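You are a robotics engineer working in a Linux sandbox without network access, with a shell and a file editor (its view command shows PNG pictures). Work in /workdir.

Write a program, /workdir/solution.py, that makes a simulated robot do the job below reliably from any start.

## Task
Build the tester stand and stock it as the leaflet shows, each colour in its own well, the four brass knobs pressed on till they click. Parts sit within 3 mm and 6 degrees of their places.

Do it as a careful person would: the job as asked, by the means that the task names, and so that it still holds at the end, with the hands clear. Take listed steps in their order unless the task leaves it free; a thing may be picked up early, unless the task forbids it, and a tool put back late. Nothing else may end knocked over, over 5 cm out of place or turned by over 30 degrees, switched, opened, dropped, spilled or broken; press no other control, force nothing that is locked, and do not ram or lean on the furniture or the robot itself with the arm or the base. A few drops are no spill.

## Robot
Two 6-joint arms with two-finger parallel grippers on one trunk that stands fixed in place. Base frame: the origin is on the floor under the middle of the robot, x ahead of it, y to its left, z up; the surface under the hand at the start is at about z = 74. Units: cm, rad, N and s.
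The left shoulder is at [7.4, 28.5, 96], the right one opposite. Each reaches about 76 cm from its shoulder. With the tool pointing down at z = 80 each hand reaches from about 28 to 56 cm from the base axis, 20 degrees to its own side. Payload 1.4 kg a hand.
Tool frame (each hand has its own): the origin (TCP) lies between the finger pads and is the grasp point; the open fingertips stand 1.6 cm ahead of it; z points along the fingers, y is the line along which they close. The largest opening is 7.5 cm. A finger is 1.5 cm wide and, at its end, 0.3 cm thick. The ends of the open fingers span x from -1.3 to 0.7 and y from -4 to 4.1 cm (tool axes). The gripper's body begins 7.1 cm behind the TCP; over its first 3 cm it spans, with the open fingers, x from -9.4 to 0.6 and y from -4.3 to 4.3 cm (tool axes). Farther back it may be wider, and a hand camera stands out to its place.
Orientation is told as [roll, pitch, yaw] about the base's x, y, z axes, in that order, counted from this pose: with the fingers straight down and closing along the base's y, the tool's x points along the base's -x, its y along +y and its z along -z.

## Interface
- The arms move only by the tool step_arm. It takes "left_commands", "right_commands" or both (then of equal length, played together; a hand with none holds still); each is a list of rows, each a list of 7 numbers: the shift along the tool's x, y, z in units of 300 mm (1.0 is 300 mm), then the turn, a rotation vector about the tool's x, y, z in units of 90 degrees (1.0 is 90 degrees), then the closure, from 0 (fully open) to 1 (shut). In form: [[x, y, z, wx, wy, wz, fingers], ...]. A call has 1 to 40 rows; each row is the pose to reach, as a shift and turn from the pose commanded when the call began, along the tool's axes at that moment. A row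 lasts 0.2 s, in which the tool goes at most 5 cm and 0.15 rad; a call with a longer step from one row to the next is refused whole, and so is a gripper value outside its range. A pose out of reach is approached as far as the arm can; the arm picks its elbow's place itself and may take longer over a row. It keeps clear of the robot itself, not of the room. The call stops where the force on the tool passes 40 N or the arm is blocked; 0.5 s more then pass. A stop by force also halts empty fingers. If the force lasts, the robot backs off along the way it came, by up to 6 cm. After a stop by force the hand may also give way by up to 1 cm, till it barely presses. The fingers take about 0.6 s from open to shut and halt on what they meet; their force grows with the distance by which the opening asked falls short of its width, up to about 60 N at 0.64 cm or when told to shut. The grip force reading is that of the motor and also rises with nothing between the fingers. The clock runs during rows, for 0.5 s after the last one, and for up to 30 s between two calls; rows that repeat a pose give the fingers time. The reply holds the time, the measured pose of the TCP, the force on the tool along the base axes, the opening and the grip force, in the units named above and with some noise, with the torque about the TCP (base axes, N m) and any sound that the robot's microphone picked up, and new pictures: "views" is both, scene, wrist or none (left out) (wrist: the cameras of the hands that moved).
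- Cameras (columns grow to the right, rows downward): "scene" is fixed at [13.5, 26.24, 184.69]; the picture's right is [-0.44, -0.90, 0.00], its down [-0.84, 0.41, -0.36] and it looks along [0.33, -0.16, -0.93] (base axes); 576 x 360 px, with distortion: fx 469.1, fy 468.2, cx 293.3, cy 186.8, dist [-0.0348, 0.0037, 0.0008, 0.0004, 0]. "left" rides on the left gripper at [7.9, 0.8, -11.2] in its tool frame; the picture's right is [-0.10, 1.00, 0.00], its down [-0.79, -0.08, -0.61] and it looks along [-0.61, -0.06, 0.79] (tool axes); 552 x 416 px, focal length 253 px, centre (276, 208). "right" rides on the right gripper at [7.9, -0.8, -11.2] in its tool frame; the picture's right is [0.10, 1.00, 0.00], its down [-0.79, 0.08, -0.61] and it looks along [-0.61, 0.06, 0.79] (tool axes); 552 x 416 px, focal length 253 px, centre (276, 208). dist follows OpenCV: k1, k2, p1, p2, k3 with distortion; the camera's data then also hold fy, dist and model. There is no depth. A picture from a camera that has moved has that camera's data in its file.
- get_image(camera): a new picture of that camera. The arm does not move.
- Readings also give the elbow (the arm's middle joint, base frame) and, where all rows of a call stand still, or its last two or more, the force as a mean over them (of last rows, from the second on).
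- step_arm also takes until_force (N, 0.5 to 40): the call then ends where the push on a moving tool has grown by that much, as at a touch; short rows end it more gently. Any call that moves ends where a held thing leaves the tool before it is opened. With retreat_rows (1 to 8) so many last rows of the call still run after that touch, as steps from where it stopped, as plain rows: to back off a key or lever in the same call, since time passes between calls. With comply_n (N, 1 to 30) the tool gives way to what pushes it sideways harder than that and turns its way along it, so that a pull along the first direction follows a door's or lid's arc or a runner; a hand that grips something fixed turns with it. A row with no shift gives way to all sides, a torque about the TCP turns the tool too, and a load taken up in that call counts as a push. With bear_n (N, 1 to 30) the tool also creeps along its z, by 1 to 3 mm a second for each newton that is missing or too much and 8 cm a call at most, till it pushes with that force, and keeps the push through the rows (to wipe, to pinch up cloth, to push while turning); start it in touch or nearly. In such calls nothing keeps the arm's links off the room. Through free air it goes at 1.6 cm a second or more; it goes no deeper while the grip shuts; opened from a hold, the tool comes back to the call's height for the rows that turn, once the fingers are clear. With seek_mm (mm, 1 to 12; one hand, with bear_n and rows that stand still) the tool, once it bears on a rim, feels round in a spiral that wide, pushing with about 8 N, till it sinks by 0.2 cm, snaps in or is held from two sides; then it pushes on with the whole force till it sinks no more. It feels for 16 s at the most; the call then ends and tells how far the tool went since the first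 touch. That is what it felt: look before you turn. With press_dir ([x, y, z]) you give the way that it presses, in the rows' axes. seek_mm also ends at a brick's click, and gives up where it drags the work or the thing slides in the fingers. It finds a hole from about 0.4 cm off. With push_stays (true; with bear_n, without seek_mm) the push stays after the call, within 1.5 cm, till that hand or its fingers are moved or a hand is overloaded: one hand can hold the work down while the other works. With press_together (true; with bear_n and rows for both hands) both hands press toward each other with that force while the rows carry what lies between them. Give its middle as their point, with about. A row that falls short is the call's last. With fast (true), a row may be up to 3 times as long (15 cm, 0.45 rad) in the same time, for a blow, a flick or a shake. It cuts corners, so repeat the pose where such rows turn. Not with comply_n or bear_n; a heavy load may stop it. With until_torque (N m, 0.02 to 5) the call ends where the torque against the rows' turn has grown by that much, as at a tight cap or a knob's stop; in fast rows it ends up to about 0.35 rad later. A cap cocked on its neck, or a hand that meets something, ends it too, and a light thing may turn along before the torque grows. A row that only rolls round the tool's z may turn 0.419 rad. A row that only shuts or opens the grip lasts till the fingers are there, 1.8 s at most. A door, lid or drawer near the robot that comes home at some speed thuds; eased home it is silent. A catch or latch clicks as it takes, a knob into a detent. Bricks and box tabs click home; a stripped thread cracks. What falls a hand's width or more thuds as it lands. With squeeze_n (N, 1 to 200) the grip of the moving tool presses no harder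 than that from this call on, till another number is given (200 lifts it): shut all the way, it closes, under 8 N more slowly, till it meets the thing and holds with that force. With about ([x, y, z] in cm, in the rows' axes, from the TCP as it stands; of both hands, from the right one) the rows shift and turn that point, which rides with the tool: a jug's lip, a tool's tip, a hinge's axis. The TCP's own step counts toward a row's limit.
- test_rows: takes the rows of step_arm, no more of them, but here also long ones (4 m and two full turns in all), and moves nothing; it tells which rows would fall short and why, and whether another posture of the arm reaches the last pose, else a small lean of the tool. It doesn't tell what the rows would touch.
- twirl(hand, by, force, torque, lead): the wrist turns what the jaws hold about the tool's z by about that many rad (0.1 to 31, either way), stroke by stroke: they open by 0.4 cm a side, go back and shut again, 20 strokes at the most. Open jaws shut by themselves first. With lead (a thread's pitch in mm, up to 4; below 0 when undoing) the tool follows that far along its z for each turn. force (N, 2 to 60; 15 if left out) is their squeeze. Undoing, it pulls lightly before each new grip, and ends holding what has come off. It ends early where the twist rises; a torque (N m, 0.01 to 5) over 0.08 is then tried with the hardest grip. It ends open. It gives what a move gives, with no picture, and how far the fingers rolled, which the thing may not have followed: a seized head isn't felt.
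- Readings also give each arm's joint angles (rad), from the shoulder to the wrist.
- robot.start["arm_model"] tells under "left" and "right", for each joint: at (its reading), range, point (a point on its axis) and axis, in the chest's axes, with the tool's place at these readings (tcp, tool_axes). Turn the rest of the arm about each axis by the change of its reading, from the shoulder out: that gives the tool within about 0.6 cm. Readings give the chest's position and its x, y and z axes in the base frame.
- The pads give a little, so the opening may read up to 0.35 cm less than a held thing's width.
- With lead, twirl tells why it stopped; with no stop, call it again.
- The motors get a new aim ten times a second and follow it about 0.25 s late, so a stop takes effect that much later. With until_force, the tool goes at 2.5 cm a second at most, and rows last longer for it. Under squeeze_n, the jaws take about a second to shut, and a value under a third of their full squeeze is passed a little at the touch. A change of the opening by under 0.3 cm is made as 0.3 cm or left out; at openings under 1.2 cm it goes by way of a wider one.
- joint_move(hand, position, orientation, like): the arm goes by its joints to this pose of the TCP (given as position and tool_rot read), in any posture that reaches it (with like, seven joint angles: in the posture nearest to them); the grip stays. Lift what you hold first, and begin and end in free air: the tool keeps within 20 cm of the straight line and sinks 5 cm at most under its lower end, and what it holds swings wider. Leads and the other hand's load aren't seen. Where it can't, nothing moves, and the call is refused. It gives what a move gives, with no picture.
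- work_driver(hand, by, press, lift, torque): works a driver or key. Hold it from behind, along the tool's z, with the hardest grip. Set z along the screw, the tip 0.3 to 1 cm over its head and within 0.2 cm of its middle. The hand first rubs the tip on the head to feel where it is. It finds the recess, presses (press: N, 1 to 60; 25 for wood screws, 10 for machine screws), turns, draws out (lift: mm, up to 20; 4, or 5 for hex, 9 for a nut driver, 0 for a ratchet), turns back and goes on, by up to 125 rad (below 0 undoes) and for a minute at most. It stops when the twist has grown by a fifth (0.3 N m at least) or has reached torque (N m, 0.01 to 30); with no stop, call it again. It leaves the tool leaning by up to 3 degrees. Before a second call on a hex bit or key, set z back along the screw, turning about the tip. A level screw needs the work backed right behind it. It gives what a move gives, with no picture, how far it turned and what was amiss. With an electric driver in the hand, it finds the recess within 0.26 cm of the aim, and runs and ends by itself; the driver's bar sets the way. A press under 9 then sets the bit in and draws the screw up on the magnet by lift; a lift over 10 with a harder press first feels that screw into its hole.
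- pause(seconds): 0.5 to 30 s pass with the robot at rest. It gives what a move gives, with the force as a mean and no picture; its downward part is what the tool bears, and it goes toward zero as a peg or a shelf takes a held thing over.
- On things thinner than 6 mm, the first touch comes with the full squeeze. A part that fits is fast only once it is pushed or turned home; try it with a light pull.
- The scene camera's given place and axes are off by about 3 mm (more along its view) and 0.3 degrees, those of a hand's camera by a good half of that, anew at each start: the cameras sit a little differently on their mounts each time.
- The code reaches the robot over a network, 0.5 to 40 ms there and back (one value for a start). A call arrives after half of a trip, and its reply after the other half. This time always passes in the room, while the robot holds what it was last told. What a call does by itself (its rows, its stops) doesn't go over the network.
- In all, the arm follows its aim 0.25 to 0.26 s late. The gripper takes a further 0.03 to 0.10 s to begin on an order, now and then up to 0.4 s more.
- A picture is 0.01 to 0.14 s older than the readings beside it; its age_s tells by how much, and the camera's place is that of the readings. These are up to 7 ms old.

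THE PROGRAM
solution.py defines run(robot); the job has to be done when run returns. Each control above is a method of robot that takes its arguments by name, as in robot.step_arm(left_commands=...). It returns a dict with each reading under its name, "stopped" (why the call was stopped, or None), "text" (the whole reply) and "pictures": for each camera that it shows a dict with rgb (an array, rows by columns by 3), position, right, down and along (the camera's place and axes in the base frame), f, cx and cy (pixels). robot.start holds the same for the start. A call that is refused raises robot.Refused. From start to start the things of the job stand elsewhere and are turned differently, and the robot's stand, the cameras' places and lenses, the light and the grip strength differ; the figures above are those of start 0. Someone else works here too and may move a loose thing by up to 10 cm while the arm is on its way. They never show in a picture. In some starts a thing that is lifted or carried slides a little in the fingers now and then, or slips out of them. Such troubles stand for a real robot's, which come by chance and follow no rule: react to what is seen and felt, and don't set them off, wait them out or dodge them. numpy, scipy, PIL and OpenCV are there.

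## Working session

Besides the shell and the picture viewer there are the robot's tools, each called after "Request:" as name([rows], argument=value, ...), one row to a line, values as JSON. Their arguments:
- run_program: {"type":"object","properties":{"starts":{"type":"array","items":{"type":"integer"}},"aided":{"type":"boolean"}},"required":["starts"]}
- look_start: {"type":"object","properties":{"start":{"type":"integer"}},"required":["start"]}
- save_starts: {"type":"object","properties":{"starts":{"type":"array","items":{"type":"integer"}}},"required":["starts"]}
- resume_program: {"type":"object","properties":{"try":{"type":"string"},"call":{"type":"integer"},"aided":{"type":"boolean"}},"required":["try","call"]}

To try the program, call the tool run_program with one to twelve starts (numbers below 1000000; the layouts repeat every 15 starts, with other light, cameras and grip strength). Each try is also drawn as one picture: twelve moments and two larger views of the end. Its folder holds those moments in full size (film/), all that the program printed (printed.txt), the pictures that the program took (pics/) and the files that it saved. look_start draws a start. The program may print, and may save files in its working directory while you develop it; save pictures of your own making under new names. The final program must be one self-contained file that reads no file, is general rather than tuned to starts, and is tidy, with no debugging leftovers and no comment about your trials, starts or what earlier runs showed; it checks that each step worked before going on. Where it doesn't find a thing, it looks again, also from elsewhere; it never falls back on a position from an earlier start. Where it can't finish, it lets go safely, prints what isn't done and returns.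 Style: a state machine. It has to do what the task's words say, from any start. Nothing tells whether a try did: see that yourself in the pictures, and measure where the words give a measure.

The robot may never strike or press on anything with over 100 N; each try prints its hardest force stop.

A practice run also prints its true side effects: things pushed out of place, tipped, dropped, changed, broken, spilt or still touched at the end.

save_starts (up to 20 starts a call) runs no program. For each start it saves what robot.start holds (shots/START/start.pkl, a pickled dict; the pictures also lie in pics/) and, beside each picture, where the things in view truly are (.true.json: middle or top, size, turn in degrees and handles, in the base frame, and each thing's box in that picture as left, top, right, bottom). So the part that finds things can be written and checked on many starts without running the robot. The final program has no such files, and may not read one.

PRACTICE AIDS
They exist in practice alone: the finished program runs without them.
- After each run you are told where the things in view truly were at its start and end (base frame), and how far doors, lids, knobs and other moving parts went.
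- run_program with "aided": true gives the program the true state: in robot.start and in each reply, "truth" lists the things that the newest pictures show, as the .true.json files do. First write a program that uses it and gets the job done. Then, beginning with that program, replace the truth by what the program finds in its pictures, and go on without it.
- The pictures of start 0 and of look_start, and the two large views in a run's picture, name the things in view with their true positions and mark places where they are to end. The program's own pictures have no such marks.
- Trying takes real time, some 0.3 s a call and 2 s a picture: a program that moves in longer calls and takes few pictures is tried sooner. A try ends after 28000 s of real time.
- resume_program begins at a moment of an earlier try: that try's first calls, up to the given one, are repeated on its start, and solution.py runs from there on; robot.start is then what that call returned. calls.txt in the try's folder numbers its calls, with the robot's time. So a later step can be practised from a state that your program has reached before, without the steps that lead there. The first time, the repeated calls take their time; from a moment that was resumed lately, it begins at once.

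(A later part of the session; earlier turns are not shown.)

```bash
cd /workdir && cat src/50_plan.py src/55_scene.py
```

```text
# ---------------------------------------------------------------- room for the hand

PINCH = np.array([0.0, 0.0, 0.7])
LINK_RADIUS, STAND_OFF = 4.2, 4.5


def finger_spheres():
    """Along the three ridges of a finger whose inner face is y = 0: rows of centre and radius."""
    z = np.array([1.35, 1.0, 0.6, 0.2, -0.3, -0.9, -1.6, -2.3, -3.0, -3.8, -4.6, -5.4, -6.2])
    radius = np.interp(-z, (-1.35, 1.6, 6.2), (0.15, 0.25, 0.4))
    thick = np.interp(-z, (-1.35, 1.6, 5.2), (0.3, 0.7, 2.4))
    far = np.interp(-z, (-1.5, 1.6, 3.8, 6.2), (-0.7, -3.1, -5.0, -9.2))
    ridges = [(0.65 - radius, thick - radius), (far + radius, radius), ((0.65 + far) / 2, 0.75 * thick - radius)]
    return np.vstack([np.c_[x, y, z, radius] for x, y in ridges])


FINGER_SPHERES = finger_spheres()
BODY_SPHERES = np.vstack([np.c_[lattice(np.linspace(-8.5, -0.3, 4), np.linspace(-3.5, 3.5, 4), -8.1), np.ones(16)],
                          [(-4.4, 0, -12, 4.4), (-4.4, 0, -16.6, 4.2), (8.9, 0, -12.3, 2.6), (5.2, 0, -13, 1.5), (2, 0, -13, 1.5)]])


def hand_spheres(width):
    finger = FINGER_SPHERES + (0, width / 2, 0, 0)
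    return np.vstack([finger, finger * (1, -1, 1, 1), BODY_SPHERES])


def link_spheres(side, q):
    """Centres along the forearm and the wrist's link."""
    points = linkage(side, q)[1]
    share = np.array([0.0, 0.25, 0.5, 0.75, 1.0])[:, None]
    return points[..., 2:3, :] * (1 - share) + points[..., 3:4, :] * share


def clearance(centres, radii, things, cap=3.0):
    """For each row of spheres, the least gap to the things, up to cap."""
    gaps = np.full(centres.shape[:2], float(cap))
    low, high = (centres - radii[:, None]).min((0, 1)) - cap, (centres + radii[:, None]).max((0, 1)) + cap
    for thing in things:
        shape, pose = thing.shape, thing.pose
        middle, size = apply(pose, (shape.low + shape.high) / 2), norm(shape.high - shape.low) / 2
        if (middle + size < low).any() or (middle - size > high).any():
            continue
        own = apply(inv(pose), centres)
        near = np.maximum(shape.low - own, own - shape.high).max(-1) - radii < gaps
        if near.any():
            gaps[near] = np.minimum(gaps[near], shape.distance(own[near]) - np.broadcast_to(radii, near.shape)[near])
    return gaps.min(1)


def sweep(arm, start, end):
    """Roughly how far the hand goes between two sets of joints."""
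    ends = apply(arm.pose_at(np.array([start, end])), [(0, 0, 0), (9, 0, -12), (-9, 0, -7)])
    return max(norm(ends[1] - ends[0], axis=1).max(), 22 * np.abs(end - start).max())


def route(arm, goal, things):
    """Stops on a way to the goal that soon gains room from the things at both ends and keeps it in between."""
    def samples(start, end):
        return np.linspace(start, end, int(sweep(arm, start, end) / 1.5) + 2)

    def side_steps(q):
        pose = arm.pose_at(q)
        back = (SHOULDER[arm.side] - pose[:3, 3]) * (1, 1, 0)
        moves = [up * UP + away * back / norm(back) for up in (0, 3, 7, 12, 18) for away in (0, 4, 9, 16)]
        stops = arm.joints_for(frame(p=np.array(moves)) @ pose)
        return [q] + [stop for stop in stops[1:] if joint_room(stop) > 0]

    def shortfall(path):
        tips = arm.pose_at(path)[:, :3, 3]
        wanted = np.minimum(first + 0.25 * norm(tips - tips[0], axis=1), last + 0.25 * norm(tips - tips[-1], axis=1))
        return (np.minimum(wanted, 2.8) - arm.clearance(path, things, other_at=[arm.other.q])).max()

    first, last = arm.clearance(np.array([arm.q, goal]), things, other_at=[arm.other.q]) - 0.1
    leaving, arriving = side_steps(arm.q), side_steps(goal)
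    ways = [(sweep(arm, arm.q, a) + sweep(arm, a, b) + sweep(arm, b, goal) + 3 * bool(i) + 3 * bool(k), i, k)
            for i, a in enumerate(leaving) for k, b in enumerate(arriving)]
    best, least = None, np.inf
    for _, i, k in sorted(ways)[:150]:
        stops = [arm.q] + leaving[i:i + bool(i)] + arriving[k:k + bool(k)] + [goal]
        short = shortfall(np.vstack([samples(a, b) for a, b in zip(stops, stops[1:])]))
        if short < least - 0.1:
            best, least = stops, short
        if least < 0.1:
            break
    if least > 1.5:
        raise Trouble(f"no clear way for the {arm.side} arm")
    return best


def viewpoint(arm, points, yaw, slope, distance, things, other_at=()):
    """Joints from which the camera sees the points, as nearly as may be from the given bearing, slope and distance.

    They keep clear of the other arm, also at the joints that it is yet to take.
    """
    middle = points.mean(0)
    turn, tilt, scale = grid(np.arange(-60, 61, 12), (-20, -10, 0, 10, 20), (0.85, 1, 1.2, 1.45))
    poses = tool_pose(np.zeros(3), yaw + rad(turn), rad(66 - slope - tilt))
    in_tool = apply(arm.camera.place, np.outer(scale * distance, (0, -0.24, 0.97)))
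    poses[:, :3, 3] = middle - (poses[:, :3, :3] @ in_tool[:, :, None])[..., 0]
    q = arm.joints_for(poses)
    costs = (turn / 25) ** 2 + (tilt / 15) ** 2 + (np.log(scale) / 0.2) ** 2 + 0.5 * q[:, 4] ** 2
    usable = np.flatnonzero(joint_room(q) > 0.1)
    others = [arm.other.q, *other_at]
    theirs, sizes = arm.other.spheres(others[-1], arm.other.width, False)
    best, least = None, np.inf
    for i in usable[np.argsort(costs[usable])]:
        if costs[i] > least:
            break
        if arm.clearance(q[i:i + 1], things, cap=4, other_at=others)[0] < 3.5:
            continue
        eye = (poses[i] @ arm.camera.place)[:3, 3]
        rays = np.linspace(points, eye, 16)[1:]
        hidden = (norm(rays[:, :, None] - theirs[sizes > 0.9], axis=-1) < sizes[sizes > 0.9] + 0.5).any((0, 2))
        for thing in things:
            hidden |= thing.shape.hides(apply(inv(thing.pose), points), apply(inv(thing.pose), eye))
        if costs[i] + 8 * hidden.mean() < least:
            best, least = q[i], costs[i] + 8 * hidden.mean()
    return best


def way_out(T):
    """The direction in which an open hand leaves a grasp: between straight up and back along the fingers."""
    way = UP - T[..., :3, 2]
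    return way / norm(way, axis=-1, keepdims=True)


def backed(T, distance):
    return frame(p=distance * way_out(T)) @ T


class Grip:
    """The ways to hold one kind of thing: pinch points and tool angles in the thing's axes."""

    def __init__(self, size, opening, squeeze, points, yaws, pitches, balance=None, round_thing=False):
        self.size, self.opening, self.squeeze, self.round = size, opening, squeeze, round_thing
        self.spins = frame(rot_z(rad(np.arange(-180, 180, 7.5) if round_thing else np.zeros(1))))
        index, yaw, pitch = grid(range(len(points)), yaws, pitches)
        at = np.array(points, float)[index.astype(int)]
        self.poses = tool_pose(at, rad(yaw), rad(pitch)) @ frame(p=-PINCH)
        lever = 0 if balance is None else norm(at[:, :2] - balance, axis=1)
        self.costs = ((pitch - 15) / 40) ** 2 + (lever / 3.5) ** 2


def awkwardness(arm, poses, lift, width, things=None):
    """A cost for working at each tool pose: rising by lift from it and backing away with the fingers open."""
    stages = [shift(z=lift) @ poses, backed(poses, STAND_OFF)] + ([] if things is None else [shift(z=0.4) @ poses, backed(poses, 2.0)])
    joints = [arm.joints_for(T) for T in stages]
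    room = np.min([joint_room(q) for q in joints], 0)
    costs = 3 * np.maximum(1 - room / 0.3, 0) ** 2 + 0.5 * joints[0][..., 4] ** 2 + 0.1 * joints[0][..., 5] ** 2
    costs[room < 0.03] = np.inf
    usable = np.isfinite(costs)
    if things is not None and usable.any():
        gap = np.min([arm.clearance(q[usable], things, width, load=False, cap=1.2) for q in joints], 0)
        costs[usable] += np.where(gap > 0.05, 6 * np.maximum(1 - gap / 0.8, 0) ** 2, np.inf)
    return costs


class Grasp:
    """An arm's best way to hold a thing at several sites, each the thing's pose, how far it is lifted and what is around."""

    def __init__(self, arm, thing, sites):
        grip, total, spins = thing.grip, thing.grip.costs.copy(), []
        for pose, lift, things in sites:
            live = np.isfinite(total)
            costs = np.full((len(total), len(grip.spins)), np.inf)
            costs[live] = awkwardness(arm, (pose @ grip.spins)[None] @ grip.poses[live, None], lift, grip.opening, things)
            total += costs.min(1)
            spins.append(costs.argmin(1))
        best = total.argmin()
        self.arm, self.thing, self.cost = arm, thing, total[best]
        self.holds = [grip.spins[spin[best]] @ grip.poses[best] for spin in spins]


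def best_grasp(arms, thing, sites):
    return min((Grasp(arm, thing, sites) for arm in arms), key=lambda grasp: grasp.cost)


PANEL_GRIP = Grip(1.2, 2.6, 45, [(x, 0, z) for x in (1.2, 2.2, 3.4) for z in (6.5, 7.6)] + [(x, 0, 3.2) for x in (-4, -2.5, -1)],
                  0, range(5, 75, 5), balance=(0.9, 0))
SHELF_PITCHES = list(range(-35, 50, 5))
PLAIN_GRIP = Grip(5.0, 6.8, 50, lattice(0, (-2, 0, 2, 4), 1.3), (-90, 90), SHELF_PITCHES, balance=(0, 0))
SLOTTED_GRIP = Grip(5.6, 7.4, 50, lattice(0, (-2, 0, 2, 4), 1.3), (-90, 90), SHELF_PITCHES, balance=(0, 0))
BOARD_GRIP = Grip(0.4, 2.6, 60, lattice(0, (0, 2, 3.5, 5, 6.3), (10.5, 9)), -90, range(10, 90, 5), balance=(0, 0))
KNOB_GRIP = Grip(1.36, 3.0, 45, [(0, 0, 1.3)], 0, range(10, 60, 5), round_thing=True)
HOLDER_GRIP = Grip(1.2, 2.6, 25, [(0, 0, 2.6)], range(-60, 61, 10), range(10, 60, 5))
TESTER_GRIP = Grip(1.7, 3.8, 30, [(0, 0, 7.3)], 0, range(10, 65, 5), round_thing=True)
JAR_GRIP = Grip(4.15, 6.2, 30, [(0, 0, 3.4)], 0, range(10, 60, 5), round_thing=True)
BASE_GRIP = Grip(3.95, 5.4, 60, [(FRONT_ROW_X, 13.05, BASE_TOP + 0.4)], 0, range(5, 55, 5))
RACK_GRIP = Grip(4.1, 5.2, 60, lattice((-4.0, -2.0), np.mean(POCKET_YS), RACK_TOP + 0.1), 0, range(10, 58, 3))


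# ---------------------------------------------------------------- the things on the table

INKS = {"green": (0.25, 0.43, 0.25), "orange": (0.7, 0.42, 0.25), "blue": (0.19, 0.27, 0.52),
        "pink": (0.72, 0.46, 0.55), "purple": (0.29, 0.2, 0.4), "red": (0.52, 0.19, 0.19)}
SEATED = spreads((0.05, 0.05, 0.03), (0.3, 0.3, 0.4))


def sliding(distance, degrees):
    return spreads((distance, distance, 0), (0, 0, degrees))


class Seat:
    """A place on a carrier (None for the table), and how deep a thing goes into it."""

    def __init__(self, carrier, place, depth=0.0):
        self.carrier, self.place, self.depth = carrier, place, depth

    @property
    def pose(self):
        return self.place if self.carrier is None else self.carrier.pose @ self.place

    @property
    def guides(self):
        """The things that have to be seen to know where the seat is."""
        return [self.carrier] if self.carrier else []


class ShelfSeat(Seat):
    """A pair of pins, wherever the panels stand in their slots."""

    def __init__(self, base, panels, pin, hole_x):
        self.carrier, self.panels, self.pin, self.hole_x, self.depth = base, panels, pin, hole_x, PIN

    @property
    def place(self):
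        right, left = (apply(panel.place, (self.pin[0], 0, self.pin[1])) for panel in self.panels)
        across = left - right
        return frame(rot_z(np.arctan2(-across[0], across[1])), (left + right) / 2) @ shift(-self.hole_x)

    @property
    def guides(self):
        return self.panels


class Scene:
    def __init__(self, belief):
        self.belief, self.things = belief, []
        self.base = self.add("base", BASE, BASE_GRIP)
        self.rack = self.add("rack", RACK, RACK_GRIP)
        self.panels = [self.add("side panel", PANEL, PANEL_GRIP, Seat(self.rack, shift(0, y, 0.6), 1.4)) for y in POCKET_YS]
        self.board = self.add("name board", BOARD, BOARD_GRIP, Seat(self.rack, shift(-1.5, 4.2, 0.4), 1.6))
        self.upper = self.add("slotted shelf", SLOTTED_SHELF, SLOTTED_GRIP)
        self.lower = self.add("plain shelf", PLAIN_SHELF, PLAIN_GRIP)
        self.tray = self.add("tray", TRAY)
        self.knobs = [self.add("knob", KNOB, KNOB_GRIP, Seat(self.tray, shift(-2.2, y, TRAY_TOP))) for y in TRAY_YS]
        self.holders = [self.add("blotter holder", HOLDER, HOLDER_GRIP, Seat(self.tray, shift(2.2, y, 0.6), PEG)) for y in TRAY_YS]
        self.easel = self.add("easel", EASEL)
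        self.leaflet = self.add("leaflet", LEAFLET).put(self.easel, shift(z=0.55) @ frame(rot_y(rad(30))), spreads(0, 0))
        self.testers = {colour: self.add(f"{colour} tester", tester_bottle(colour), TESTER_GRIP) for colour in INKS}
        self.jar = self.add("jar", JAR, JAR_GRIP)

    def add(self, name, shape, grip=None, seat=None):
        thing = Thing(self.belief, name, shape, grip)
        self.things.append(thing)
        if seat:
            thing.put(seat.carrier, seat.place, SEATED).seat = seat
        return thing

    def group(self, first, without=()):
        """A thing and all that rests on it."""
        return [first] + [t for part in self.things if part.carrier is first and part not in without for t in self.group(part, without)]

    def known(self, without=()):
        return [t for t in self.things if t.known and t not in without]

    def on_table(self):
        return [t for t in self.things if t.carrier is None]

    def missing(self):
        return [t for t in self.on_table() if not t.known]

    def room_around(self, thing, poses):
        """The gap between the thing, were it at each of the poses, and all that doesn't rest on it."""
        low, high = thing.shape.low, thing.shape.high
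        points = apply(poses, lattice(*(np.linspace(a, b, int((b - a) / 2) + 3) for a, b in zip(low[:2], high[:2])), 0.7))
        return clearance(points, np.zeros(points.shape[1]), self.known(without=self.group(thing)))

    def find(self, picture, thing):
        """Searches the picture for a thing standing anywhere on the table; True if it is there."""
        before = thing.carrier, thing.place
        small = thing.shape.high[1] < 3
        step, yaws = (0.5, 0) if small else (1.0, rad(np.arange(-48, 49, 6)))
        places = flat(*grid(np.arange(21, 68 if small else 80, step), np.arange(-62, 58, step), yaws))
        thing.put(None, flat(0, 0), spreads(0, 0))
        best, best_merit = None, 0
        for place in likely_places(picture, self.group(thing), places):
            thing.place = place
            if self.room_around(thing, place[None])[0] < -0.65:
                continue
            fit = Fit(picture, self.group(thing), self.known(), sliding(0.6 * step, 3)).run()
            tint = fit.tint() or 0
            merit = (fit.share + tint - thing.shape.crisp - 0.45) * fit.count
            if fit.count > 0.2 * len(fit.edges) + 30 and fit.share > thing.shape.crisp and tint > 0.35 and merit > best_merit:
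                best, best_merit = (place, fit), merit
        if best is None:
            thing.put(*before, sliding(0.5, 2))
            return False
        thing.place = best[0]
        best[1].accept(sliding(4, 15))
        thing.seat, thing.home = None, thing.pose
        return True

    def slacks(self, thing):
        """How far the thing may have gone unnoticed: as a rule, and after a mishap."""
        if thing.carrier is None:
            return sliding(0.02, 0.08), sliding(0.6, 3)
        if isinstance(thing.carrier, Thing):
            return spreads(0.005, 0.02), spreads(0.25, 2.5)
        to_own = adjoint(inv(thing.place) @ frame(p=PINCH))
        return [to_own @ spreads((cm, 0.1 * cm, cm), (degrees / 8, degrees, degrees / 8)) @ to_own.T for cm, degrees in ((0.02, 0.2), (0.5, 8))]

    def observe(self, picture, group, needed):
        """Fits a group to the picture: True if it is there, False if it plainly isn't, None if that can't be told."""
        crisp, verdict = group[0].shape.crisp, None
        for slack in self.slacks(group[0]):
            fit = Fit(picture, group, self.known(), slack)
            if fit.count < (14 if needed else 40):
                break
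            fit.run()
            if fit.share > crisp - 0.07 and fit.surprise < 4.5:
                fit.accept()
                return True
            if fit.share < crisp - 0.25 or (fit.tint() or 1) < 0.15:
                verdict = False
            elif not needed:
                break
        return verdict

    def study(self, picture, needed=()):
        """Corrects the camera and all things in sight, the needed ones each by itself. Returns those that were seen."""
        roots = [t for t in self.on_table() if t.known]
        parts = [t for t in needed if t.carrier is not None]
        seen = []
        for thing in roots + parts:
            verdict = self.observe(picture, self.group(thing, parts), thing in needed)
            if verdict or verdict is False and thing.carrier is None and self.find(picture, thing):
                seen.append(thing)
        return seen

    def read_plan(self, picture):
        """The testers in the order of the leaflet's plan, or None unless its colours are plain to see."""
        fit = Fit(picture, [self.leaflet], self.known(), spreads(0.1, 0.3)).run()
        dots = np.array([*PLAN_DOTS, BLANK_PAPER])
        pixels = picture.pixels(apply(fit.relative, dots[:, None] + lattice(0, (-0.08, 0, 0.08), (-0.08, 0, 0.08))))
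        if not picture.shows(pixels).all() or not fit.unhidden(dots, fit.solids).all():
            return None
        colours = picture.colour[picture.index(pixels)].mean(1)
        misses = norm((colours[:-1] / colours[-1])[:, None] - list(INKS.values()), axis=2)
        rows, order = linear_sum_assignment(misses ** 2)
        return [self.testers[list(INKS)[i]] for i in order] if misses[rows, order].max() < 0.25 else None
```

```bash
cd /workdir && cat src/57_steps.py src/60_arm.py
```

```text
# ---------------------------------------------------------------- the steps, and making them possible

LIFT, EASY_ENOUGH, SHOVE_COST = 1.0, 3.0, 2.0
MAY_STAY_CM, MAY_STAY_TURN = 4.2, rad(26)


class Step:
    """Putting one thing into its seat; with a stopover, it may change hands there."""

    def __init__(self, thing, seat, stopover=None, clicks=False):
        self.thing, self.seat, self.stopover, self.clicks, self.mishaps = thing, seat, stopover, clicks, 0

    @property
    def sites(self):
        depth = self.thing.seat.depth if self.thing.seat else 0.0
        return [(self.thing.pose, depth + LIFT), (self.seat.pose, self.seat.depth + LIFT)]

    def error(self):
        """How far the thing is from its seat, in cm and degrees; a round thing may face any way."""
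        off = inv(self.seat.pose) @ self.thing.pose
        return norm(off[:3, 3]), np.degrees(tilt_of(off) if self.thing.grip.round else norm(rotvec(off[:3, :3])))


def leaflet_steps(scene, testers):
    base, (right, left) = scene.base, scene.panels
    left_slot, right_slot = (Seat(base, shift(SLOT_X, y, BASE_TOP - PANEL_DEPTH), PANEL_DEPTH) for y in SIDE_YS)
    pins = [Seat(panel, shift(x, 0, z + SHELF_TOP), PIN - SHELF_TOP) for x, z in PINS[::-1] for panel in (left, right)]
    wells = [Seat(shelf, shift(x, y, SHELF_TOP - WELL_DEPTH), WELL_DEPTH)
             for shelf, x in ((scene.upper, UPPER_WELL_X), (scene.lower, 0)) for y in WELL_YS]
    holes = [Seat(base, shift(FRONT_ROW_X, y, BASE_TOP - PEG), PEG) for y in HOLDER_YS]
    return [Step(right, right_slot, stopover=left_slot), Step(left, left_slot),
            Step(scene.lower, ShelfSeat(base, scene.panels, PINS[0], 0)),
            Step(scene.upper, ShelfSeat(base, scene.panels, PINS[1], UPPER_HOLE_X)),
            *(Step(knob, pin, clicks=True) for knob, pin in zip(scene.knobs, pins)),
            Step(scene.board, Seat(scene.upper, shift(BOARD_SLOT_X, 0, SHELF_TOP - BOARD_DEPTH), BOARD_DEPTH)),
            *map(Step, testers, wells), *map(Step, scene.holders, holes),
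            Step(scene.jar, Seat(base, shift(FRONT_ROW_X, JAR_Y, BASE_TOP - JAR_DEPTH), JAR_DEPTH))]


def grasp_for(arms, scene, step):
    return best_grasp(arms, step.thing, [(*site, scene.known(without=[step.thing])) for site in step.sites])


def astray(thing, poses):
    """Whether the thing would be too far from where it was found to be left there."""
    off = inv(thing.home) @ poses
    return (norm(off[..., :2, 3], axis=-1) > MAY_STAY_CM) | (np.abs(yaw_of(off)) > MAY_STAY_TURN)


def slide(start, end, shares):
    """Poses on the table between two others."""
    shares = np.asarray(shares)[..., None]
    turn = wrap(yaw_of(end) - yaw_of(start))
    return frame(rot_z(yaw_of(start) + shares[..., 0] * turn), start[..., :3, 3] * (1 - shares) + end[..., :3, 3] * shares)


class Shove:
    """Sliding something over the table to a new pose."""

    def __init__(self, arms, scene, thing, pose):
        self.thing, self.pose = thing, pose
        sites = [(thing.pose, 0.4, scene.known(without=[thing])), (pose, 0.4, scene.known(without=scene.group(thing)))]
        self.grasp = best_grasp(arms, thing, sites)


def shove_choices(arms, scene, thing):
    """Poses to which a thing on the table might be slid, the present one first, and the cost of each."""
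    if thing.grip is None or thing.grip.round:
        return thing.pose[None], np.zeros(1)
    dx, dy, turn = grid((0, 2, -2, -3.8, -6.5, -10), (0, -1.5, 1.5, -3.5, 3.5, 6.5), (0, -6, 6, -14, 14, -24, 24, -38, 38))
    poses = flat(thing.pose[0, 3] + dx, thing.pose[1, 3] + dy, yaw_of(thing.pose) + rad(turn))
    room = np.minimum(*(scene.room_around(thing, slide(thing.pose, poses, np.full(len(poses), share))) for share in (0.5, 1)))
    costs = SHOVE_COST + np.hypot(dx, dy) / 8 + np.abs(turn) / (20 if thing is scene.base else 50)
    if thing in (scene.base, scene.rack):
        costs += (4 if thing is scene.base else 1.5) * SHOVE_COST * astray(thing, poses)
    holds, others = thing.grip.poses, scene.known(without=[thing])
    costs += np.min([awkwardness(arm, thing.pose @ holds, 0.4, thing.grip.opening, others)
                     + awkwardness(arm, poses[:, None] @ holds, 0.4, thing.grip.opening) for arm in arms], (0, 2))
    costs[0] = 0
    free = (room >= min(1.5, room[0])) & np.isfinite(costs)
    return poses[free], costs[free]


def helpful_shove(arms, scene, step, present_cost):
    """A shove of the part, of what it stands in or of the base that makes the step worth the while; or None."""
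    def cost_with(places):
        before = [root.place for root in roots]
        for root, place in zip(roots, places):
            root.place = place
        cost = grasp_for(arms, scene, step).cost
        for root, place in zip(roots, before):
            root.place = place
        return cost

    grip, ends = step.thing.grip, (step.thing.root, step.seat.carrier.root)
    roots = list(dict.fromkeys(ends))
    choices = [shove_choices(arms, scene, root) for root in roots]
    holds = grip.spins[::4, None] @ grip.poses
    tables = [[price[:, None] + sum(awkwardness(arm, (poses @ inv(root.pose) @ pose)[:, None, None] @ holds, lift, grip.opening).min(1)
                                    for end, (pose, lift) in zip(ends, step.sites) if end is root)
               for root, (poses, price) in zip(roots, choices)] for arm in arms]
    for _ in range(60):
        totals = np.array([grip.costs + sum(table.min(0) for table in own) for own in tables])
        arm, hold = np.unravel_index(totals.argmin(), totals.shape)
        picks = [table[:, hold].argmin() for table in tables[arm]]
        if not totals[arm, hold] < present_cost:
            break
        if not any(picks):
            tables[arm][0][0, hold] = np.inf
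            continue
        which = np.flatnonzero(picks)[0]
        shove = Shove(arms, scene, roots[which], choices[which][0][picks[which]])
        if shove.grasp.cost < 6 and cost_with([poses[pick] for (poses, _), pick in zip(choices, picks)]) < min(present_cost - SHOVE_COST, 8):
            return shove
        for own in tables:
            own[which][picks[which]] = np.inf
    return None


# ---------------------------------------------------------------- moving the arms

class Trouble(Exception):
    """Something did not go as it should."""


class Arm(Limb):
    """A soft arm: a joint only moves while its command leads it by enough to overcome its friction."""

    STIFFNESS = np.array([80.0, 80.0, 80.0, 10.0, 10.0, 10.0])
    LEADS = np.array([[-4, -22, -15, -12, -9, -12], [4, 16, 13, 15, 9, 12]]) / 1000
    SMALLEST_STEP = np.array([2.5, 4, 4, 2, 2, 3]) / 1000

    def __init__(self, body, side):
        super().__init__(body.belief, side)
        self.body, self.leads = body, self.LEADS.copy()
        self.command = self.load = self.white = None
        self.closure, self.synced = 0.0, False

    @property
    def other(self):
        return self.body.right if self.side == "left" else self.body.left

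    def spheres(self, q, width, load):
        """Centres (a row for each set of joints) and radii of spheres that cover arm, hand and load."""
        own = hand_spheres(width)
        if load and self.load:
            points = apply(self.load.place, self.load.shape.edges[::4, :3])
            own = np.vstack([own, np.c_[points, np.full(len(points), 0.1)]])
        centres = np.concatenate([apply(self.pose_at(q), own[:, :3]), link_spheres(self.side, q + self.offsets) + self.mount], -2)
        return centres, np.r_[own[:, 3], np.full(5, LINK_RADIUS)]

    def clearance(self, q, things, width=None, load=True, cap=3.0, other_at=()):
        """The least gap, at each set of joints, to the table, the things and the other arm at the joints given for it."""
        centres, radii = self.spheres(q, self.width if width is None else width, load)
        gaps = np.minimum(clearance(centres, radii, [t for t in things if t is not self.load], cap), (centres[..., 2] - radii).min(1) - TABLE)
        for joints in other_at:
            theirs, sizes = self.other.spheres(joints, self.other.width, True)
            mine, others = ((r > 0.9) | (np.arange(len(r)) % 5 == 0) for r in (radii, sizes))
            apart = norm(centres[:, mine, None] - theirs[others], axis=-1) - radii[mine, None] - sizes[others]
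            gaps = np.minimum(gaps, apart.min((1, 2)) - 2.0)
        return gaps

    def rows(self, commands):
        back = inv(forward(self.side, self.command))
        scale = np.repeat([30, np.pi / 2], 3)
        return [[*map(float, untwist(back @ forward(self.side, q)) / scale), self.closure] for q in commands]

    def play(self, commands, **options):
        """Sends joint commands, a row for each and more where a step would be too long."""
        rows = [self.command]
        for q in commands:
            q = within_reach(q)
            step = untwist(inv(forward(self.side, rows[-1])) @ forward(self.side, q))
            parts = int(max(norm(step[:3]) / 4.3, norm(step[3:]) / 0.13)) + 1
            rows += list(np.linspace(rows[-1], q, parts + 1)[1:])
        for first in range(1, len(rows), 40):
            chunk = rows[first:first + 40]
            reply = self.body.call("step_arm", **{f"{self.side}_commands": self.rows(chunk)}, **options)
            self.command = chunk[-1]
            if reply["stopped"]:
                self.command, self.synced = self.q, False
                raise Trouble(f"the {self.side} arm {reply['stopped']}")
        return reply

    def sync(self):
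        """Sets the command anew, in free air, so that it is known exactly."""
        self.command = within_reach(self.q + self.leads.mean(0), 0.03)
        T = forward(self.side, self.command)
        angles = Rotation.from_matrix(T[:3, :3] @ TOOL_DOWN).as_euler("xyz")
        self.body.call("joint_move", hand=self.side, position=T[:3, 3].tolist(), orientation=angles.tolist())
        self.synced = True

    def lead_for(self, change):
        return np.where(np.abs(change) < 1e-9, self.leads.mean(0), self.leads[(change > 0).astype(int), range(6)])

    def lever(self, point):
        """How far a point on the tool sinks for a radian of the shoulder."""
        return -self.jacobian(self.q, point)[2, 1]

    def follow(self, path, rest=2):
        """Takes the joints through a path; those with next to nothing to do stay where they are."""
        path = np.vstack([self.q, path])
        idle = np.abs(path - self.q).max(0) < self.SMALLEST_STEP
        path[:, idle] = self.q[idle]
        commands = path[1:] + [self.lead_for(change) for change in np.diff(path, axis=0)]
        return self.play(list(commands) + [commands[-1]] * rest)

    def trim(self, goal):
        """One small step in free air, which also teaches how much lead the joints need."""
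        change = goal - self.q
        self.follow([goal], rest=1)
        for joint in np.flatnonzero(np.abs(change) >= self.SMALLEST_STEP):
            way = int(change[joint] > 0)
            learnt = self.leads[way, joint] + 0.6 * (goal - self.q)[joint]
            self.leads[way, joint] = np.clip(learnt, *(self.LEADS[way, joint] + np.array([-1.2, 1.2]) * self.LEADS[1, joint]))

    def straight(self, pose, pace=0.6, rest=2):
        """Moves the tool along a straight line, by pace cm a row."""
        start = self.pose
        step = untwist(inv(start) @ pose)
        count = int(max(norm(step[:3]), 25 * norm(step[3:])) / pace) + 1
        path = self.joints_for(np.array([start @ twist(step * share) for share in np.arange(1, count + 1) / count]))
        if joint_room(path).min() < -0.1:
            raise Trouble(f"the {self.side} arm can't reach")
        return self.follow(path, rest)

    def travel(self, goal, things):
        if not self.synced:
            self.sync()
        stops = route(self, goal, things)
        path = []
        for start, end in zip(stops, stops[1:]):
            count = int(sweep(self, start, end) / 2.6 + 2.5)
            shares = np.arange(1, count + 1) / count
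            path += list(start + np.outer(shares - 0.6 * np.sin(2 * np.pi * shares) / (2 * np.pi), end - start))
        self.follow(path, rest=3)

    def nearest(self, rider, goal, leeway, free):
        """The joints that bring a frame riding on the tool nearest to the goal when only the free ones move, and the miss in leeways."""
        q = self.q.copy()
        for _ in range(3):
            T = self.pose_at(q) @ rider
            miss = untwist(inv(T) @ goal) / leeway
            J = block_diag(T[:3, :3].T, T[:3, :3].T) @ self.jacobian(q, T[:3, 3]) / leeway[:, None]
            q[free] += np.linalg.pinv(J[:, free]) @ miss
        return q, norm(miss)

    def miss(self, rider, goal, leeway, hover):
        """How far the rider is off the goal; from a hover, how far it would be once the shoulder alone had lowered it."""
        height = (self.pose @ rider - goal)[2, 3]
        if hover and not 0.4 * hover < height < 2 * hover:
            return np.inf
        return self.nearest(rider, goal, leeway, [1] if hover else [])[1]

    def aim(self, rider, goal, leeway, hover=0.0):
        """Trims away the miss, with the wrist if that will do, since the large joints move by jerks."""
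        lever = self.lever(goal[:3, 3])
        for _ in range(4):
            if self.miss(rider, goal, leeway, hover) < 1:
                break
            for free in ([3, 4, 5], [0, 3, 4, 5], [0, 1, 3, 4, 5], [0, 1, 2, 3, 4, 5]):
                q, miss = self.nearest(rider, goal, leeway, sorted({*free, 1}) if hover else free)
                if miss < 0.8:
                    break
            if hover:
                q[1] -= hover / lever
                if abs(q[1] - self.q[1]) * lever < 0.5 * hover:
                    q[1] = self.q[1]
            self.trim(q)

    def bear(self, goal, force, point, rows=2):
        """Heads for the goal, and presses down at a point on the tool with so many newtons once there."""
        change = np.where(np.abs(goal - self.q) < self.SMALLEST_STEP, 0, goal - self.q)
        torques = -force * self.jacobian(self.q, point)[2] / 100
        command = goal + self.lead_for(change) + torques / self.STIFFNESS
        self.play([(self.command + command) / 2] + [command] * (rows - 1))

    def sink(self, landing, rider, depth, force):
        """Lowers the shoulder to the landing, then goes straight down for as long as that gains depth. Returns the depth."""
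        top = self.pose_at(landing)
        point = (top @ rider)[:3, 3]
        self.follow([(self.q + landing) / 2, landing + np.eye(6)[1] * 0.2 / self.lever(point)], rest=0)
        before, gone = -np.inf, ((top - self.pose) @ rider)[2, 3]
        while gone - before > 0.06 and gone < depth + 0.3:
            self.bear(self.joints_for(shift(z=-gone - 0.45) @ top), force, point)
            before, gone = gone, ((top - self.pose) @ rider)[2, 3]
        return gone

    def drag(self, poses):
        """Takes the tool through poses against friction, adding to each joint's lead what it falls short."""
        extra, most = np.zeros(6), np.array([7, 7, 5, 3, 3, 1.5]) / self.STIFFNESS
        for goal in self.joints_for(poses):
            command = goal + self.lead_for(goal - self.q) + extra
            self.play([(self.command + command) / 2, command, command])
            extra = np.clip(extra + 0.6 * (goal - self.q), -most, most)

    def rest(self, rows=1, **options):
        """Takes the strain off the joints."""
        return self.play([self.q + self.leads.mean(0)] * rows, **options)

    def set_opening(self, width):
        """The opening that the fingers are to take with the next rows."""
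        self.closure = max(0.0, 1 - width / 7.5)

    def shut(self, squeeze):
        self.closure = 1.0
        self.rest(6, squeeze_n=squeeze)


class Body:
    """Both arms and the line to the robot."""

    def __init__(self, robot, belief):
        self.robot, self.belief, self.clicks = robot, belief, 0
        self.left, self.right = self.arms = Arm(self, "left"), Arm(self, "right")
        self.read(robot.start)

    def read(self, reply):
        for arm in self.arms:
            arm.read(reply)
        self.clicks += "click" in reply["text"]
        return reply

    def call(self, control, **arguments):
        return self.read(getattr(self.robot, control)(**arguments))

    def picture(self, data, arm):
        picture = Picture(data, arm, arm.white)
        picture.block_fingers(arm.other, 5)
        centres, radii = arm.other.spheres(arm.other.q, arm.other.width, False)
        picture.block_spheres(centres[radii > 0.9], radii[radii > 0.9] + 0.6)
        arm.white = picture.white
        return picture

    def pictures(self, *arms):
        reply = self.call("step_arm", views="wrist", **{f"{arm.side}_commands": arm.rows([arm.command]) for arm in arms})
        return [self.picture(reply["pictures"][arm.side], arm) for arm in arms]
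```

```bash
cd /workdir && cat src/90_job.py dev/hooks.py dev/build.py dev/R.py dev/ov.py
```

```text
# ---------------------------------------------------------------- the job

VIEWS = [(29, 30, 101, 0, 12), (42, 30, 98, 0, 28), (34, 10, 98, -15, 20), (30, 42, 100, 25, 25), (24, 14, 102, -40, 8)]
GRASP_LEEWAY = np.r_[0.15, 0.07, 0.12, rad([1.5, 3.0, 1.5])]
HOVER, MOST_MISHAPS = 0.6, 5


class State(Enum):
    SURVEY = auto()
    READ_LEAFLET = auto()
    PLAN = auto()
    SHOVE = auto()
    PICK = auto()
    CARRY = auto()
    ALIGN = auto()
    INSERT = auto()
    PRESS = auto()
    RELEASE = auto()
    RECOVER = auto()
    FINISH = auto()
    DONE = auto()


def view_joints(arm, view):
    x, y, z, yaw, pitch = view
    return arm.joints_for(tool_pose((x, MIRROR[arm.side] * y, z), MIRROR[arm.side] * rad(yaw), rad(pitch)))


def seat_leeway(thing):
    """How exactly a thing has to be lined up with its seat, as a twist about the middle of its underside."""
    x, y, _ = thing.shape.high
    return np.r_[0.05, 0.05, 0.02, np.minimum([0.12 / y, 0.12 / x], rad(1.5)), rad(10) if thing.grip.round else min(0.05 / max(x, y), rad(2))]


class Job:
    """A state machine: each state is the method of the same name, which returns the next state."""

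    def __init__(self, robot):
        self.belief = Belief()
        self.body, self.scene = Body(robot, self.belief), Scene(self.belief)
        self.arms, self.state = self.body.arms, State.SURVEY
        self.steps = self.step = self.grasp = self.shoving = self.spin = self.trouble = None

    def run(self):
        while self.state is not State.DONE:
            try:
                self.state = getattr(self, self.state.name.lower())()
            except Trouble as trouble:
                self.trouble = trouble
                self.state = State.RECOVER

    # ---- helpers

    @property
    def arm(self):
        return self.grasp.arm

    def look(self, arms, *needed):
        pictures = self.body.pictures(*arms)
        seen = [thing for picture in pictures for thing in self.scene.study(picture, needed)]
        for thing in needed:
            if thing not in seen:
                raise Trouble(f"the {thing.name} isn't to be seen")
        return pictures

    def travel(self, arm, goal):
        if arm.clearance(goal[None], [], other_at=[arm.other.q])[0] < 1.5 < arm.clearance(goal[None], [])[0]:
            arm.other.travel(view_joints(arm.other, VIEWS[0]), self.scene.known())
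        arm.travel(goal, self.scene.known())

    def entry(self):
        """The held thing's pose as it is about to go into its seat."""
        return shift(z=self.step.seat.depth) @ self.step.seat.pose @ self.spin

    def post_watcher(self):
        """Puts the idle hand where its camera sees the seat from another side than the working one."""
        step, watcher = self.step, self.arm.other
        source, hold = (pose @ hold for (pose, _), hold in zip(step.sites, self.grasp.holds))
        x, y, _ = step.thing.shape.high
        points = apply(step.seat.pose, lattice((-x, x), (-y, y), step.seat.depth + 0.3))
        bearing = yaw_of(hold @ TOOL_DOWN)
        bearing = max(bearing + rad(80), -0.3) if watcher.side == "right" else min(bearing - rad(80), 0.3)
        if abs(bearing) > rad(100):
            bearing = 0.0
        planned = self.arm.joints_for(np.array([source, backed(hold, 6), hold]))
        goal = viewpoint(watcher, points, bearing, 35, 22, self.scene.known(), planned)
        watcher.set_opening(7.5)
        self.travel(watcher, view_joints(watcher, VIEWS[0]) if goal is None else goal)

    def take_hold(self):
        arm, thing, hold = self.arm, self.grasp.thing, self.grasp.holds[0]
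        planned = thing.pose
        arm.set_opening(thing.grip.opening)
        self.travel(arm, arm.joints_for(backed(planned @ hold, STAND_OFF)))
        self.look([arm], thing)
        if norm((thing.pose - planned)[:3, 3]) > 2.0:
            raise Trouble(f"the {thing.name} has been moved")
        arm.straight(thing.pose @ hold, pace=0.9)
        for _ in range(2):
            arm.aim(frame(p=PINCH), thing.pose @ hold @ frame(p=PINCH), GRASP_LEEWAY)
            self.look([arm], thing)
            if arm.miss(frame(p=PINCH), thing.pose @ hold @ frame(p=PINCH), GRASP_LEEWAY, 0) < 2:
                break
        arm.shut(thing.grip.squeeze)
        if not thing.grip.size - 0.55 < arm.width < thing.grip.size + 0.3:
            raise Trouble(f"the fingers didn't close on the {thing.name}")

    def let_go(self, arm, opening):
        arm.rest()
        arm.set_opening(opening)
        arm.rest(3)
        arm.straight(backed(arm.pose, STAND_OFF), pace=0.9)

    # ---- states

    def survey(self):
        for view in VIEWS:
            arms = [arm for arm in self.arms if arm.clearance(view_joints(arm, view)[None], self.scene.known())[0] > 2.5]
            for arm in arms:
                self.travel(arm, view_joints(arm, view))
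            for picture in self.look(arms):
                for thing in self.scene.missing():
                    self.scene.find(picture, thing)
            if not self.scene.missing() and view is not VIEWS[0]:
                return State.READ_LEAFLET if self.steps is None else State.PLAN
        raise Trouble("can't find the " + ", ".join(thing.name for thing in self.scene.missing()))

    def read_leaflet(self):
        scene = self.scene
        for distance, slope in ((22, 25), (25, 35), (21, 15), (30, 30)):
            dots = apply(scene.leaflet.pose @ shift(-0.2), [*PLAN_DOTS, BLANK_PAPER])
            arm = self.body.right if dots[0, 1] < 0 else self.body.left
            goal = viewpoint(arm, dots, yaw_of(scene.easel.pose), slope, distance, scene.known())
            if goal is not None:
                self.travel(arm, goal)
                picture, = self.look([arm])
                testers = scene.read_plan(picture) or scene.find(picture, scene.easel) and scene.read_plan(picture)
                if testers:
                    self.steps = leaflet_steps(scene, testers)
                    return State.PLAN
        raise Trouble("can't read the leaflet")

    def plan(self):
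        if not self.steps:
            return State.FINISH
        step = self.step = self.steps[0]
        self.grasp = grasp_for(self.arms, self.scene, step)
        if self.grasp.cost > EASY_ENOUGH:
            if step.stopover:
                self.steps.insert(0, Step(step.thing, step.stopover))
                step.stopover = None
                return State.PLAN
            self.shoving = helpful_shove(self.arms, self.scene, step, self.grasp.cost)
            if self.shoving:
                return State.SHOVE
        if not np.isfinite(self.grasp.cost):
            raise Trouble(f"the {step.thing.name} is out of reach")
        return State.PICK

    def shove(self):
        self.grasp, thing = self.shoving.grasp, self.shoving.thing
        self.take_hold()
        arm, start = self.arm, thing.pose
        hold = inv(start) @ arm.pose
        length = sweep(arm, arm.q, arm.joints_for(self.shoving.pose @ hold))
        shares = np.r_[np.linspace(0, 1, int(length / 1.5) + 3)[1:], 1, 1]
        arm.drag(slide(start, self.shoving.pose, shares) @ hold)
        moved = arm.pose @ inv(hold)
        thing.put(None, flat(*moved[:2, 3], yaw_of(moved)), sliding(0.6, 3))
        self.let_go(arm, thing.grip.opening)
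        self.look([arm], thing)
        return State.PLAN

    def pick(self):
        self.post_watcher()
        self.take_hold()
        arm, thing = self.arm, self.step.thing
        lift = self.step.sites[0][1]
        thing.pinched_by(arm, self.grasp.holds[0])
        arm.load = thing
        arm.straight(shift(z=lift) @ arm.pose, pace=0.35, rest=1)
        self.look([arm], thing)
        return State.CARRY

    def carry(self):
        arm, thing, seat = self.arm, self.step.thing, self.step.seat
        holds = seat.pose @ thing.grip.spins @ inv(thing.place)
        costs = awkwardness(arm, holds, seat.depth + LIFT, thing.grip.opening, self.scene.known())
        self.spin = thing.grip.spins[costs.argmin()]
        self.travel(arm, arm.joints_for(backed(self.entry() @ inv(thing.place), 4.0)))
        self.look(self.arms, thing, *seat.guides)
        arm.straight(shift(z=HOVER) @ self.entry() @ inv(thing.place), pace=0.8)
        return State.ALIGN

    def align(self):
        arm, thing = self.arm, self.step.thing
        leeway = seat_leeway(thing)
        for good_enough in (1.3, 1.5, 1.8, 2.1, 2.5, 3.0):
            arm.aim(thing.place, self.entry(), leeway, HOVER)
            self.look(self.arms, thing, *self.step.seat.guides)
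            if arm.miss(thing.place, self.entry(), leeway, HOVER) < good_enough:
                return State.INSERT
        raise Trouble(f"can't line up the {thing.name}")

    def insert(self):
        arm, thing, seat = self.arm, self.step.thing, self.step.seat
        landing, _ = arm.nearest(thing.place, self.entry(), seat_leeway(thing), [1])
        depth = arm.sink(landing, thing.place, seat.depth, 2.0)
        if depth < 0.45 * seat.depth:
            raise Trouble(f"the {thing.name} didn't go in")
        return State.PRESS if self.step.clicks else State.RELEASE

    def press(self):
        arm, thing = self.arm, self.step.thing
        clicks, goal = self.body.clicks, arm.joints_for(shift(z=-0.2) @ arm.pose)
        for force in range(6, 34, 4):
            arm.bear(goal, force, thing.pose[:3, 3], rows=3)
            if self.body.clicks > clicks:
                arm.bear(goal, force / 3, thing.pose[:3, 3])
                return State.RELEASE
        raise Trouble("the knob didn't click")

    def release(self):
        arm, step, thing = self.arm, self.step, self.step.thing
        thing.hand_over(step.seat.carrier)
        arm.load, thing.seat = None, step.seat
        thing.loosen(spreads(0.1, 1.0))
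        self.let_go(arm, thing.grip.opening)
        self.look(self.arms, thing, *step.seat.guides)
        distance, degrees = step.error()
        if distance > 0.6 or degrees > 5:
            raise Trouble(f"the {thing.name} isn't seated")
        self.steps.pop(0)
        return State.PLAN

    def recover(self):
        print("Not done:", self.trouble)
        return State.DONE

    def finish(self):
        for arm in self.arms:
            self.travel(arm, view_joints(arm, VIEWS[0]))
        return State.DONE


def run(robot):
    Job(robot).run()


# ======================= development hooks (never in the final program)
import pickle, io, os, sys, time, base64, zlib, traceback
np.set_printoptions(precision=2, suppress=True, linewidth=200)
DEV = dict(calls=0, t=0.0, job=None, fits=[], truth=None, n=0, rec=[])
LOGF = None
def log(*a):
    global LOGF
    if LOGF is None: LOGF = open('log.txt', 'w')
    print(*a, file=LOGF, flush=True)
def mr(q): return np.round(np.asarray(q) * 1000).astype(int)
def tw(x): return np.r_[x[:3] * 10, np.degrees(x[3:])].round(1)
_call = Body.call
def call(self, control, **kw):
    DEV['calls'] += 1
    q0 = {a.side: a.q for a in self.arms}
    r = _call(self, control, **kw)
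    DEV['t'] = r['time_s']
    if r.get('pictures'): DEV['truth'] = r.get('truth'); DEV['raw'] = r['pictures']
    who = sys._getframe(1).f_code.co_name
    if who == 'play':
        f = sys._getframe(2)
        who = f.f_code.co_name
        if who in ('follow', 'bear', 'rest'): who = f.f_back.f_code.co_name + '.' + who
    extra = [l for l in r['text'].split('\n') if 'sound' in l or 'click' in l or 'thud' in l or 'reach' in l or 'short' in l]
    for a in self.arms:
        rows = kw.get(a.side + '_commands')
        if rows is not None and who != 'pictures' or kw.get('hand') == a.side:
            log(f"  c{DEV['calls']} {r['time_s']:.1f} {a.side[0]} {who} n{len(rows or [])} dq{mr(a.q - q0[a.side])} p{a.pose[:3, 3]} w{a.width} F{r[a.side + '_contact_force']}", r['stopped'] or '', *extra)
    DEV['rec'].append(dict(n=DEV['calls'], who=who, kw=kw, r={k: v for k, v in r.items() if k not in ('pictures',)}, q={a.side: a.q for a in self.arms}, cmd={a.side: a.command for a in self.arms}))
    return r
Body.call = call
_trim = Arm.trim
def trim(self, goal):
    want = goal - self.q; _trim(self, goal); log(f"     trim want{mr(want)} left{mr(goal - self.q)}")
Arm.trim = trim
_miss = Arm.miss
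def miss(self, rider, goal, leeway, hover):
    m = _miss(self, rider, goal, leeway, hover)
    if sys._getframe(1).f_code.co_name != 'aim':
        q = self.nearest(rider, goal, leeway, [1] if hover else [])[0]
        log(f"     miss {m:.1f} {tw(untwist(inv(self.pose_at(q) @ rider) @ goal))} h{(self.pose @ rider - goal)[2, 3]:.2f}")
    return m
Arm.miss = miss
_sink = Arm.sink
def sink(self, *a):
    d = _sink(self, *a); log(f"     sunk {d:.2f} of {a[2]}"); return d
Arm.sink = sink
_run = Fit.run
def frun(self):
    _run(self); DEV['fits'].append(self); self.ok = False; self.who = sys._getframe(1).f_code.co_name; return self
Fit.run = frun
_accept = Fit.accept
def accept(self, *a):
    self.ok = True; _accept(self, *a)
Fit.accept = accept
def flush_fits(needed=()):
    pics = {}
    for f in DEV['fits']: pics.setdefault(id(f.picture), []).append(f)
    for fs in pics.values():
        pic = fs[0].picture; side = pic.camera.carrier.side; k = 2
        log(f"   pic c{pic.number} {side[0]}:", '; '.join(f"{'' if f.ok else '!'}{'?' * (f.who == 'find')}{f.thing.name[:7]} {f.share:.2f}/{f.count}/{f.surprise:.1f}" + (f" {tw(f.x)}" if f.thing in needed else '') for f in fs if f.ok or f.who != 'find'))
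        if SAVE_PICS:
            im = cv2.resize(cv2.cvtColor(np.clip(pic.colour * pic.white, 0, 255).astype(np.uint8), cv2.COLOR_RGB2BGR), None, fx=k, fy=k, interpolation=cv2.INTER_CUBIC)
            for f in {f.thing: f for f in fs if f.ok or f.who != 'find'}.values():
                if not len(f.edges): continue
                P, px, n = pic.project(f.relative, f.edges); s = pic.shows(px) & (P[:, 2] > 1)
                if not s.any(): continue
                o, c = pic.nearest_edges(px[s], n[s], 1.5)
                for q, oo, cc in zip(px[s], o, c):
                    cv2.circle(im, tuple(((q + .5) * k - .5).round().astype(int).tolist()), 1, ((0, 255, 0) if f.ok else (255, 255, 0)) if abs(oo) < .8 and cc > .1 else (0, 0, 255), -1)
            cv2.imwrite(f"o{pic.number:04d}{side[0]}{'' if not os.path.exists(f'o{pic.number:04d}{side[0]}.jpg') else 'b'}.jpg", im, [cv2.IMWRITE_JPEG_QUALITY, 88])
    DEV['fits'] = []
_pictures = Body.pictures
def pictures(self, *arms):
    flush_fits()
    P = _pictures(self, *arms)
    for p in P: p.number = DEV['calls']
    if SAVE_PICS: pickle.dump((dumps(DEV['job']), {k: {a: b for a, b in v.items() if a != 'rgb'} for k, v in DEV['raw'].items()}, DEV['truth']), open(f"b{DEV['calls']:04d}.pkl", 'wb'))
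    return P
Body.pictures = pictures
def true_offset(thing, base):
    T = DEV['truth'] or []
    def tp(t):
        m = [u for u in T if u['name'].endswith(t.name)]
        return min(m, key=lambda u: norm(t.pose[:2, 3] - u['centre'][:2])) if m else None
    a, b = tp(thing), tp(base)
    if a and b:
        B = flat(*b['centre'][:2], rad(b['yaw'] + 90)); B = B if abs(yaw_of(B)) < 1.6 else B @ frame(rot_z(np.pi))
        mid = apply(inv(base.pose) @ thing.pose, (thing.shape.low + thing.shape.high) / 2)
        return f"true {apply(inv(B), np.array(a['centre']))} z{a['foot_top_z']} yaw{a['yaw'] - b['yaw']:.0f} est {mid} yaw{np.degrees(yaw_of(inv(base.pose) @ thing.pose)):.1f}"
_look = Job.look
def look(self, arms, *needed):
    try: return _look(self, arms, *needed)
    finally:
        flush_fits(needed)
        if needed and DEV['truth']:
            s = true_offset(needed[0], self.scene.base)
            if s: log('     ', s)
Job.look = look
_error = Step.error
def error(self):
    e = _error(self); log(f"     error {self.thing.name} {tw(untwist(inv(self.seat.pose) @ self.thing.pose))} {np.round(e, 2)}"); return e
Step.error = error
def constants():
    return {k: v for k, v in globals().items() if isinstance(v, (Shape, Grip))}
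def dumps(job):
    names = {id(v): k for k, v in constants().items()}
    names.update({id(t.shape): 'tester:' + c for c, t in job.scene.testers.items()}); names[id(job.body.robot)] = 'robot'
    class P(pickle.Pickler):
        def persistent_id(s, o):
            if isinstance(o, type) and globals().get(o.__name__) is o and o.__module__ == Job.__module__: return 'class:' + o.__name__
            return 'state:' + o.name if isinstance(o, State) else names.get(id(o))
    f = io.BytesIO(); P(f, 2).dump(job); return zlib.compress(f.getvalue())
def loads(data, robot):
    class U(pickle.Unpickler):
        def persistent_load(s, k):
            kind, _, name = k.partition(':')
            return robot if k == 'robot' else tester_bottle(name) if kind == 'tester' else globals()[name] if kind == 'class' else State[name] if kind == 'state' else globals()[k]
    return U(io.BytesIO(zlib.decompress(data))).load()
class Stop(BaseException): pass
def wrap_state(name):
    inner = getattr(Job, name)
    def state(self):
        what = self.steps[0].thing.name if self.steps else ''
        left = len(self.steps) if self.steps is not None else 99
        log(f"== c{DEV['calls']} t{DEV['t']:.0f} {name.upper()} {what} ({left})" + (f" TROUBLE {self.trouble}" if name == 'recover' else ''))
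        open(f"s{DEV['calls']:04d}_{name}.pkl", 'wb').write(dumps(self))
        if name == 'plan' and left <= STOP_AT: raise Stop
        t0 = time.process_time()
        try: nxt = inner(self)
        finally: flush_fits()
        if name == 'plan' and nxt in (State.PICK, State.SHOVE):
            g = self.grasp if nxt is State.PICK else self.shoving.grasp
            log(f"     {g.arm.side} cost {g.cost:.1f} pinch {apply(g.holds[0], PINCH)} pitch {np.degrees(np.arccos(-g.holds[0][2, 2])):.0f} cpu {time.process_time() - t0:.1f}",
                '' if nxt is State.PICK else f"shove {g.thing.name} {tw(untwist(inv(g.thing.pose) @ self.shoving.pose))}")
        if name == 'shove': log(f"     shove left {tw(untwist(inv(self.shoving.thing.pose) @ self.shoving.pose))}")
        if name == 'read_leaflet': log('    ', [s.thing.name for s in self.steps if 'tester' in s.thing.name])
        return nxt
    setattr(Job, name, state)
for _s in State:
    if _s is not State.DONE: wrap_state(_s.name.lower())
def run(robot):
    if SNAPSHOT:
        job = loads(base64.b64decode(SNAPSHOT), robot); job.body.read(robot.start); DEV['calls'] = FIRST_CALL; DEV['t'] = robot.start['time_s']
    else: job = Job(robot)
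    DEV['job'] = job
    try:
        PREPARE(job)
        job.run()
    except Stop: print('stopped for development')
    except Exception: log(traceback.format_exc()); print(traceback.format_exc()[-600:])
    log(f"== end c{DEV['calls']} t{DEV['t']:.0f}")
    pickle.dump(DEV['rec'], open('rec.pkl', 'wb'))
def PREPARE(job): pass
SNAPSHOT, FIRST_CALL, STOP_AT, SAVE_PICS = None, 0, -1, True
# build.py [final] [stop=N] [from=RUN:CALL] [extra=file] [nopics]
import sys,glob,base64,os
os.chdir('/workdir'); A=dict((a.split('=')+[1])[:2] for a in sys.argv[1:])
s=''.join(open(f).read() for f in sorted(glob.glob('src/*.py')))
if 'final' not in A:
    s+=open('dev/hooks.py').read()
    if 'stop' in A: s+=f"STOP_AT = {A['stop']}\n"
    if 'nopics' in A: s+="SAVE_PICS = False\n"
    if 'from' in A:
        run,c=A['from'].split(':'); f=max(glob.glob(f'runs/{run}/s{int(c):04d}_*.pkl'),key=lambda f:('_plan' in f,os.path.getmtime(f))); print(f)
        s+=f"SNAPSHOT, FIRST_CALL = {base64.b64encode(open(f,'rb').read())!r}, {c}\n"
    if 'extra' in A: s+=open(A['extra']).read()
open('solution.py','w').write(s); compile(s,'solution.py','exec'); print(len(s.split('\n')),'lines')
# offline replay: job,pics,truth = at(run,call)
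exec(open('/workdir/dev/S.py').read())
import os,json
exec(open('/workdir/dev/hooks.py').read())
LOGF=sys.stdout; os.makedirs('/workdir/tmp/o',exist_ok=True)
def png_for(d,side,meta):
    for f in sorted(glob.glob(f'{d}/pics/*_{side}.json')):
        j=json.load(open(f))
        if j.get('age_s')==meta.get('age_s') and np.allclose(j['position'],meta['position']): return f[:-4]+'png'
def at(run,call):
    d=f'/workdir/runs/{run}'; data,raw,truth=pickle.load(open(f'{d}/b{call:04d}.pkl','rb')); job=loads(data,None); pics={}
    for side,meta in raw.items():
        arm=getattr(job.body,side); rgb=cv2.cvtColor(cv2.imread(png_for(d,side,meta)),cv2.COLOR_BGR2RGB)
        pics[side]=job.body.picture(dict(meta,rgb=rgb),arm); pics[side].number=call
    DEV['truth']=truth; DEV['job']=job
    return job,pics,truth
def show(needed=(),scale=.7,cols=2,crop=None):
    os.chdir('/workdir/tmp/o')
    for f in glob.glob('*.jpg'): os.remove(f)
    flush_fits(needed); mont(sorted(glob.glob('*.jpg')),'/workdir/tmp/m.png',scale,cols,crop=crop); os.chdir('/workdir')
# ov.py RUN scale cols call[side] ... : montage of overlays, turned upright
import sys,glob
sys.path.insert(0,'/workdir/dev')
from mont import mont
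run=sys.argv[1]; F=[]
for a in sys.argv[4:]:
    n=a.rstrip('lrb'); F+=sorted(glob.glob(f'/workdir/runs/{run}/o{int(n):04d}{a[len(n):]}*.jpg'))
mont(F,'/workdir/tmp/m.png',float(sys.argv[2]),int(sys.argv[3]))
```

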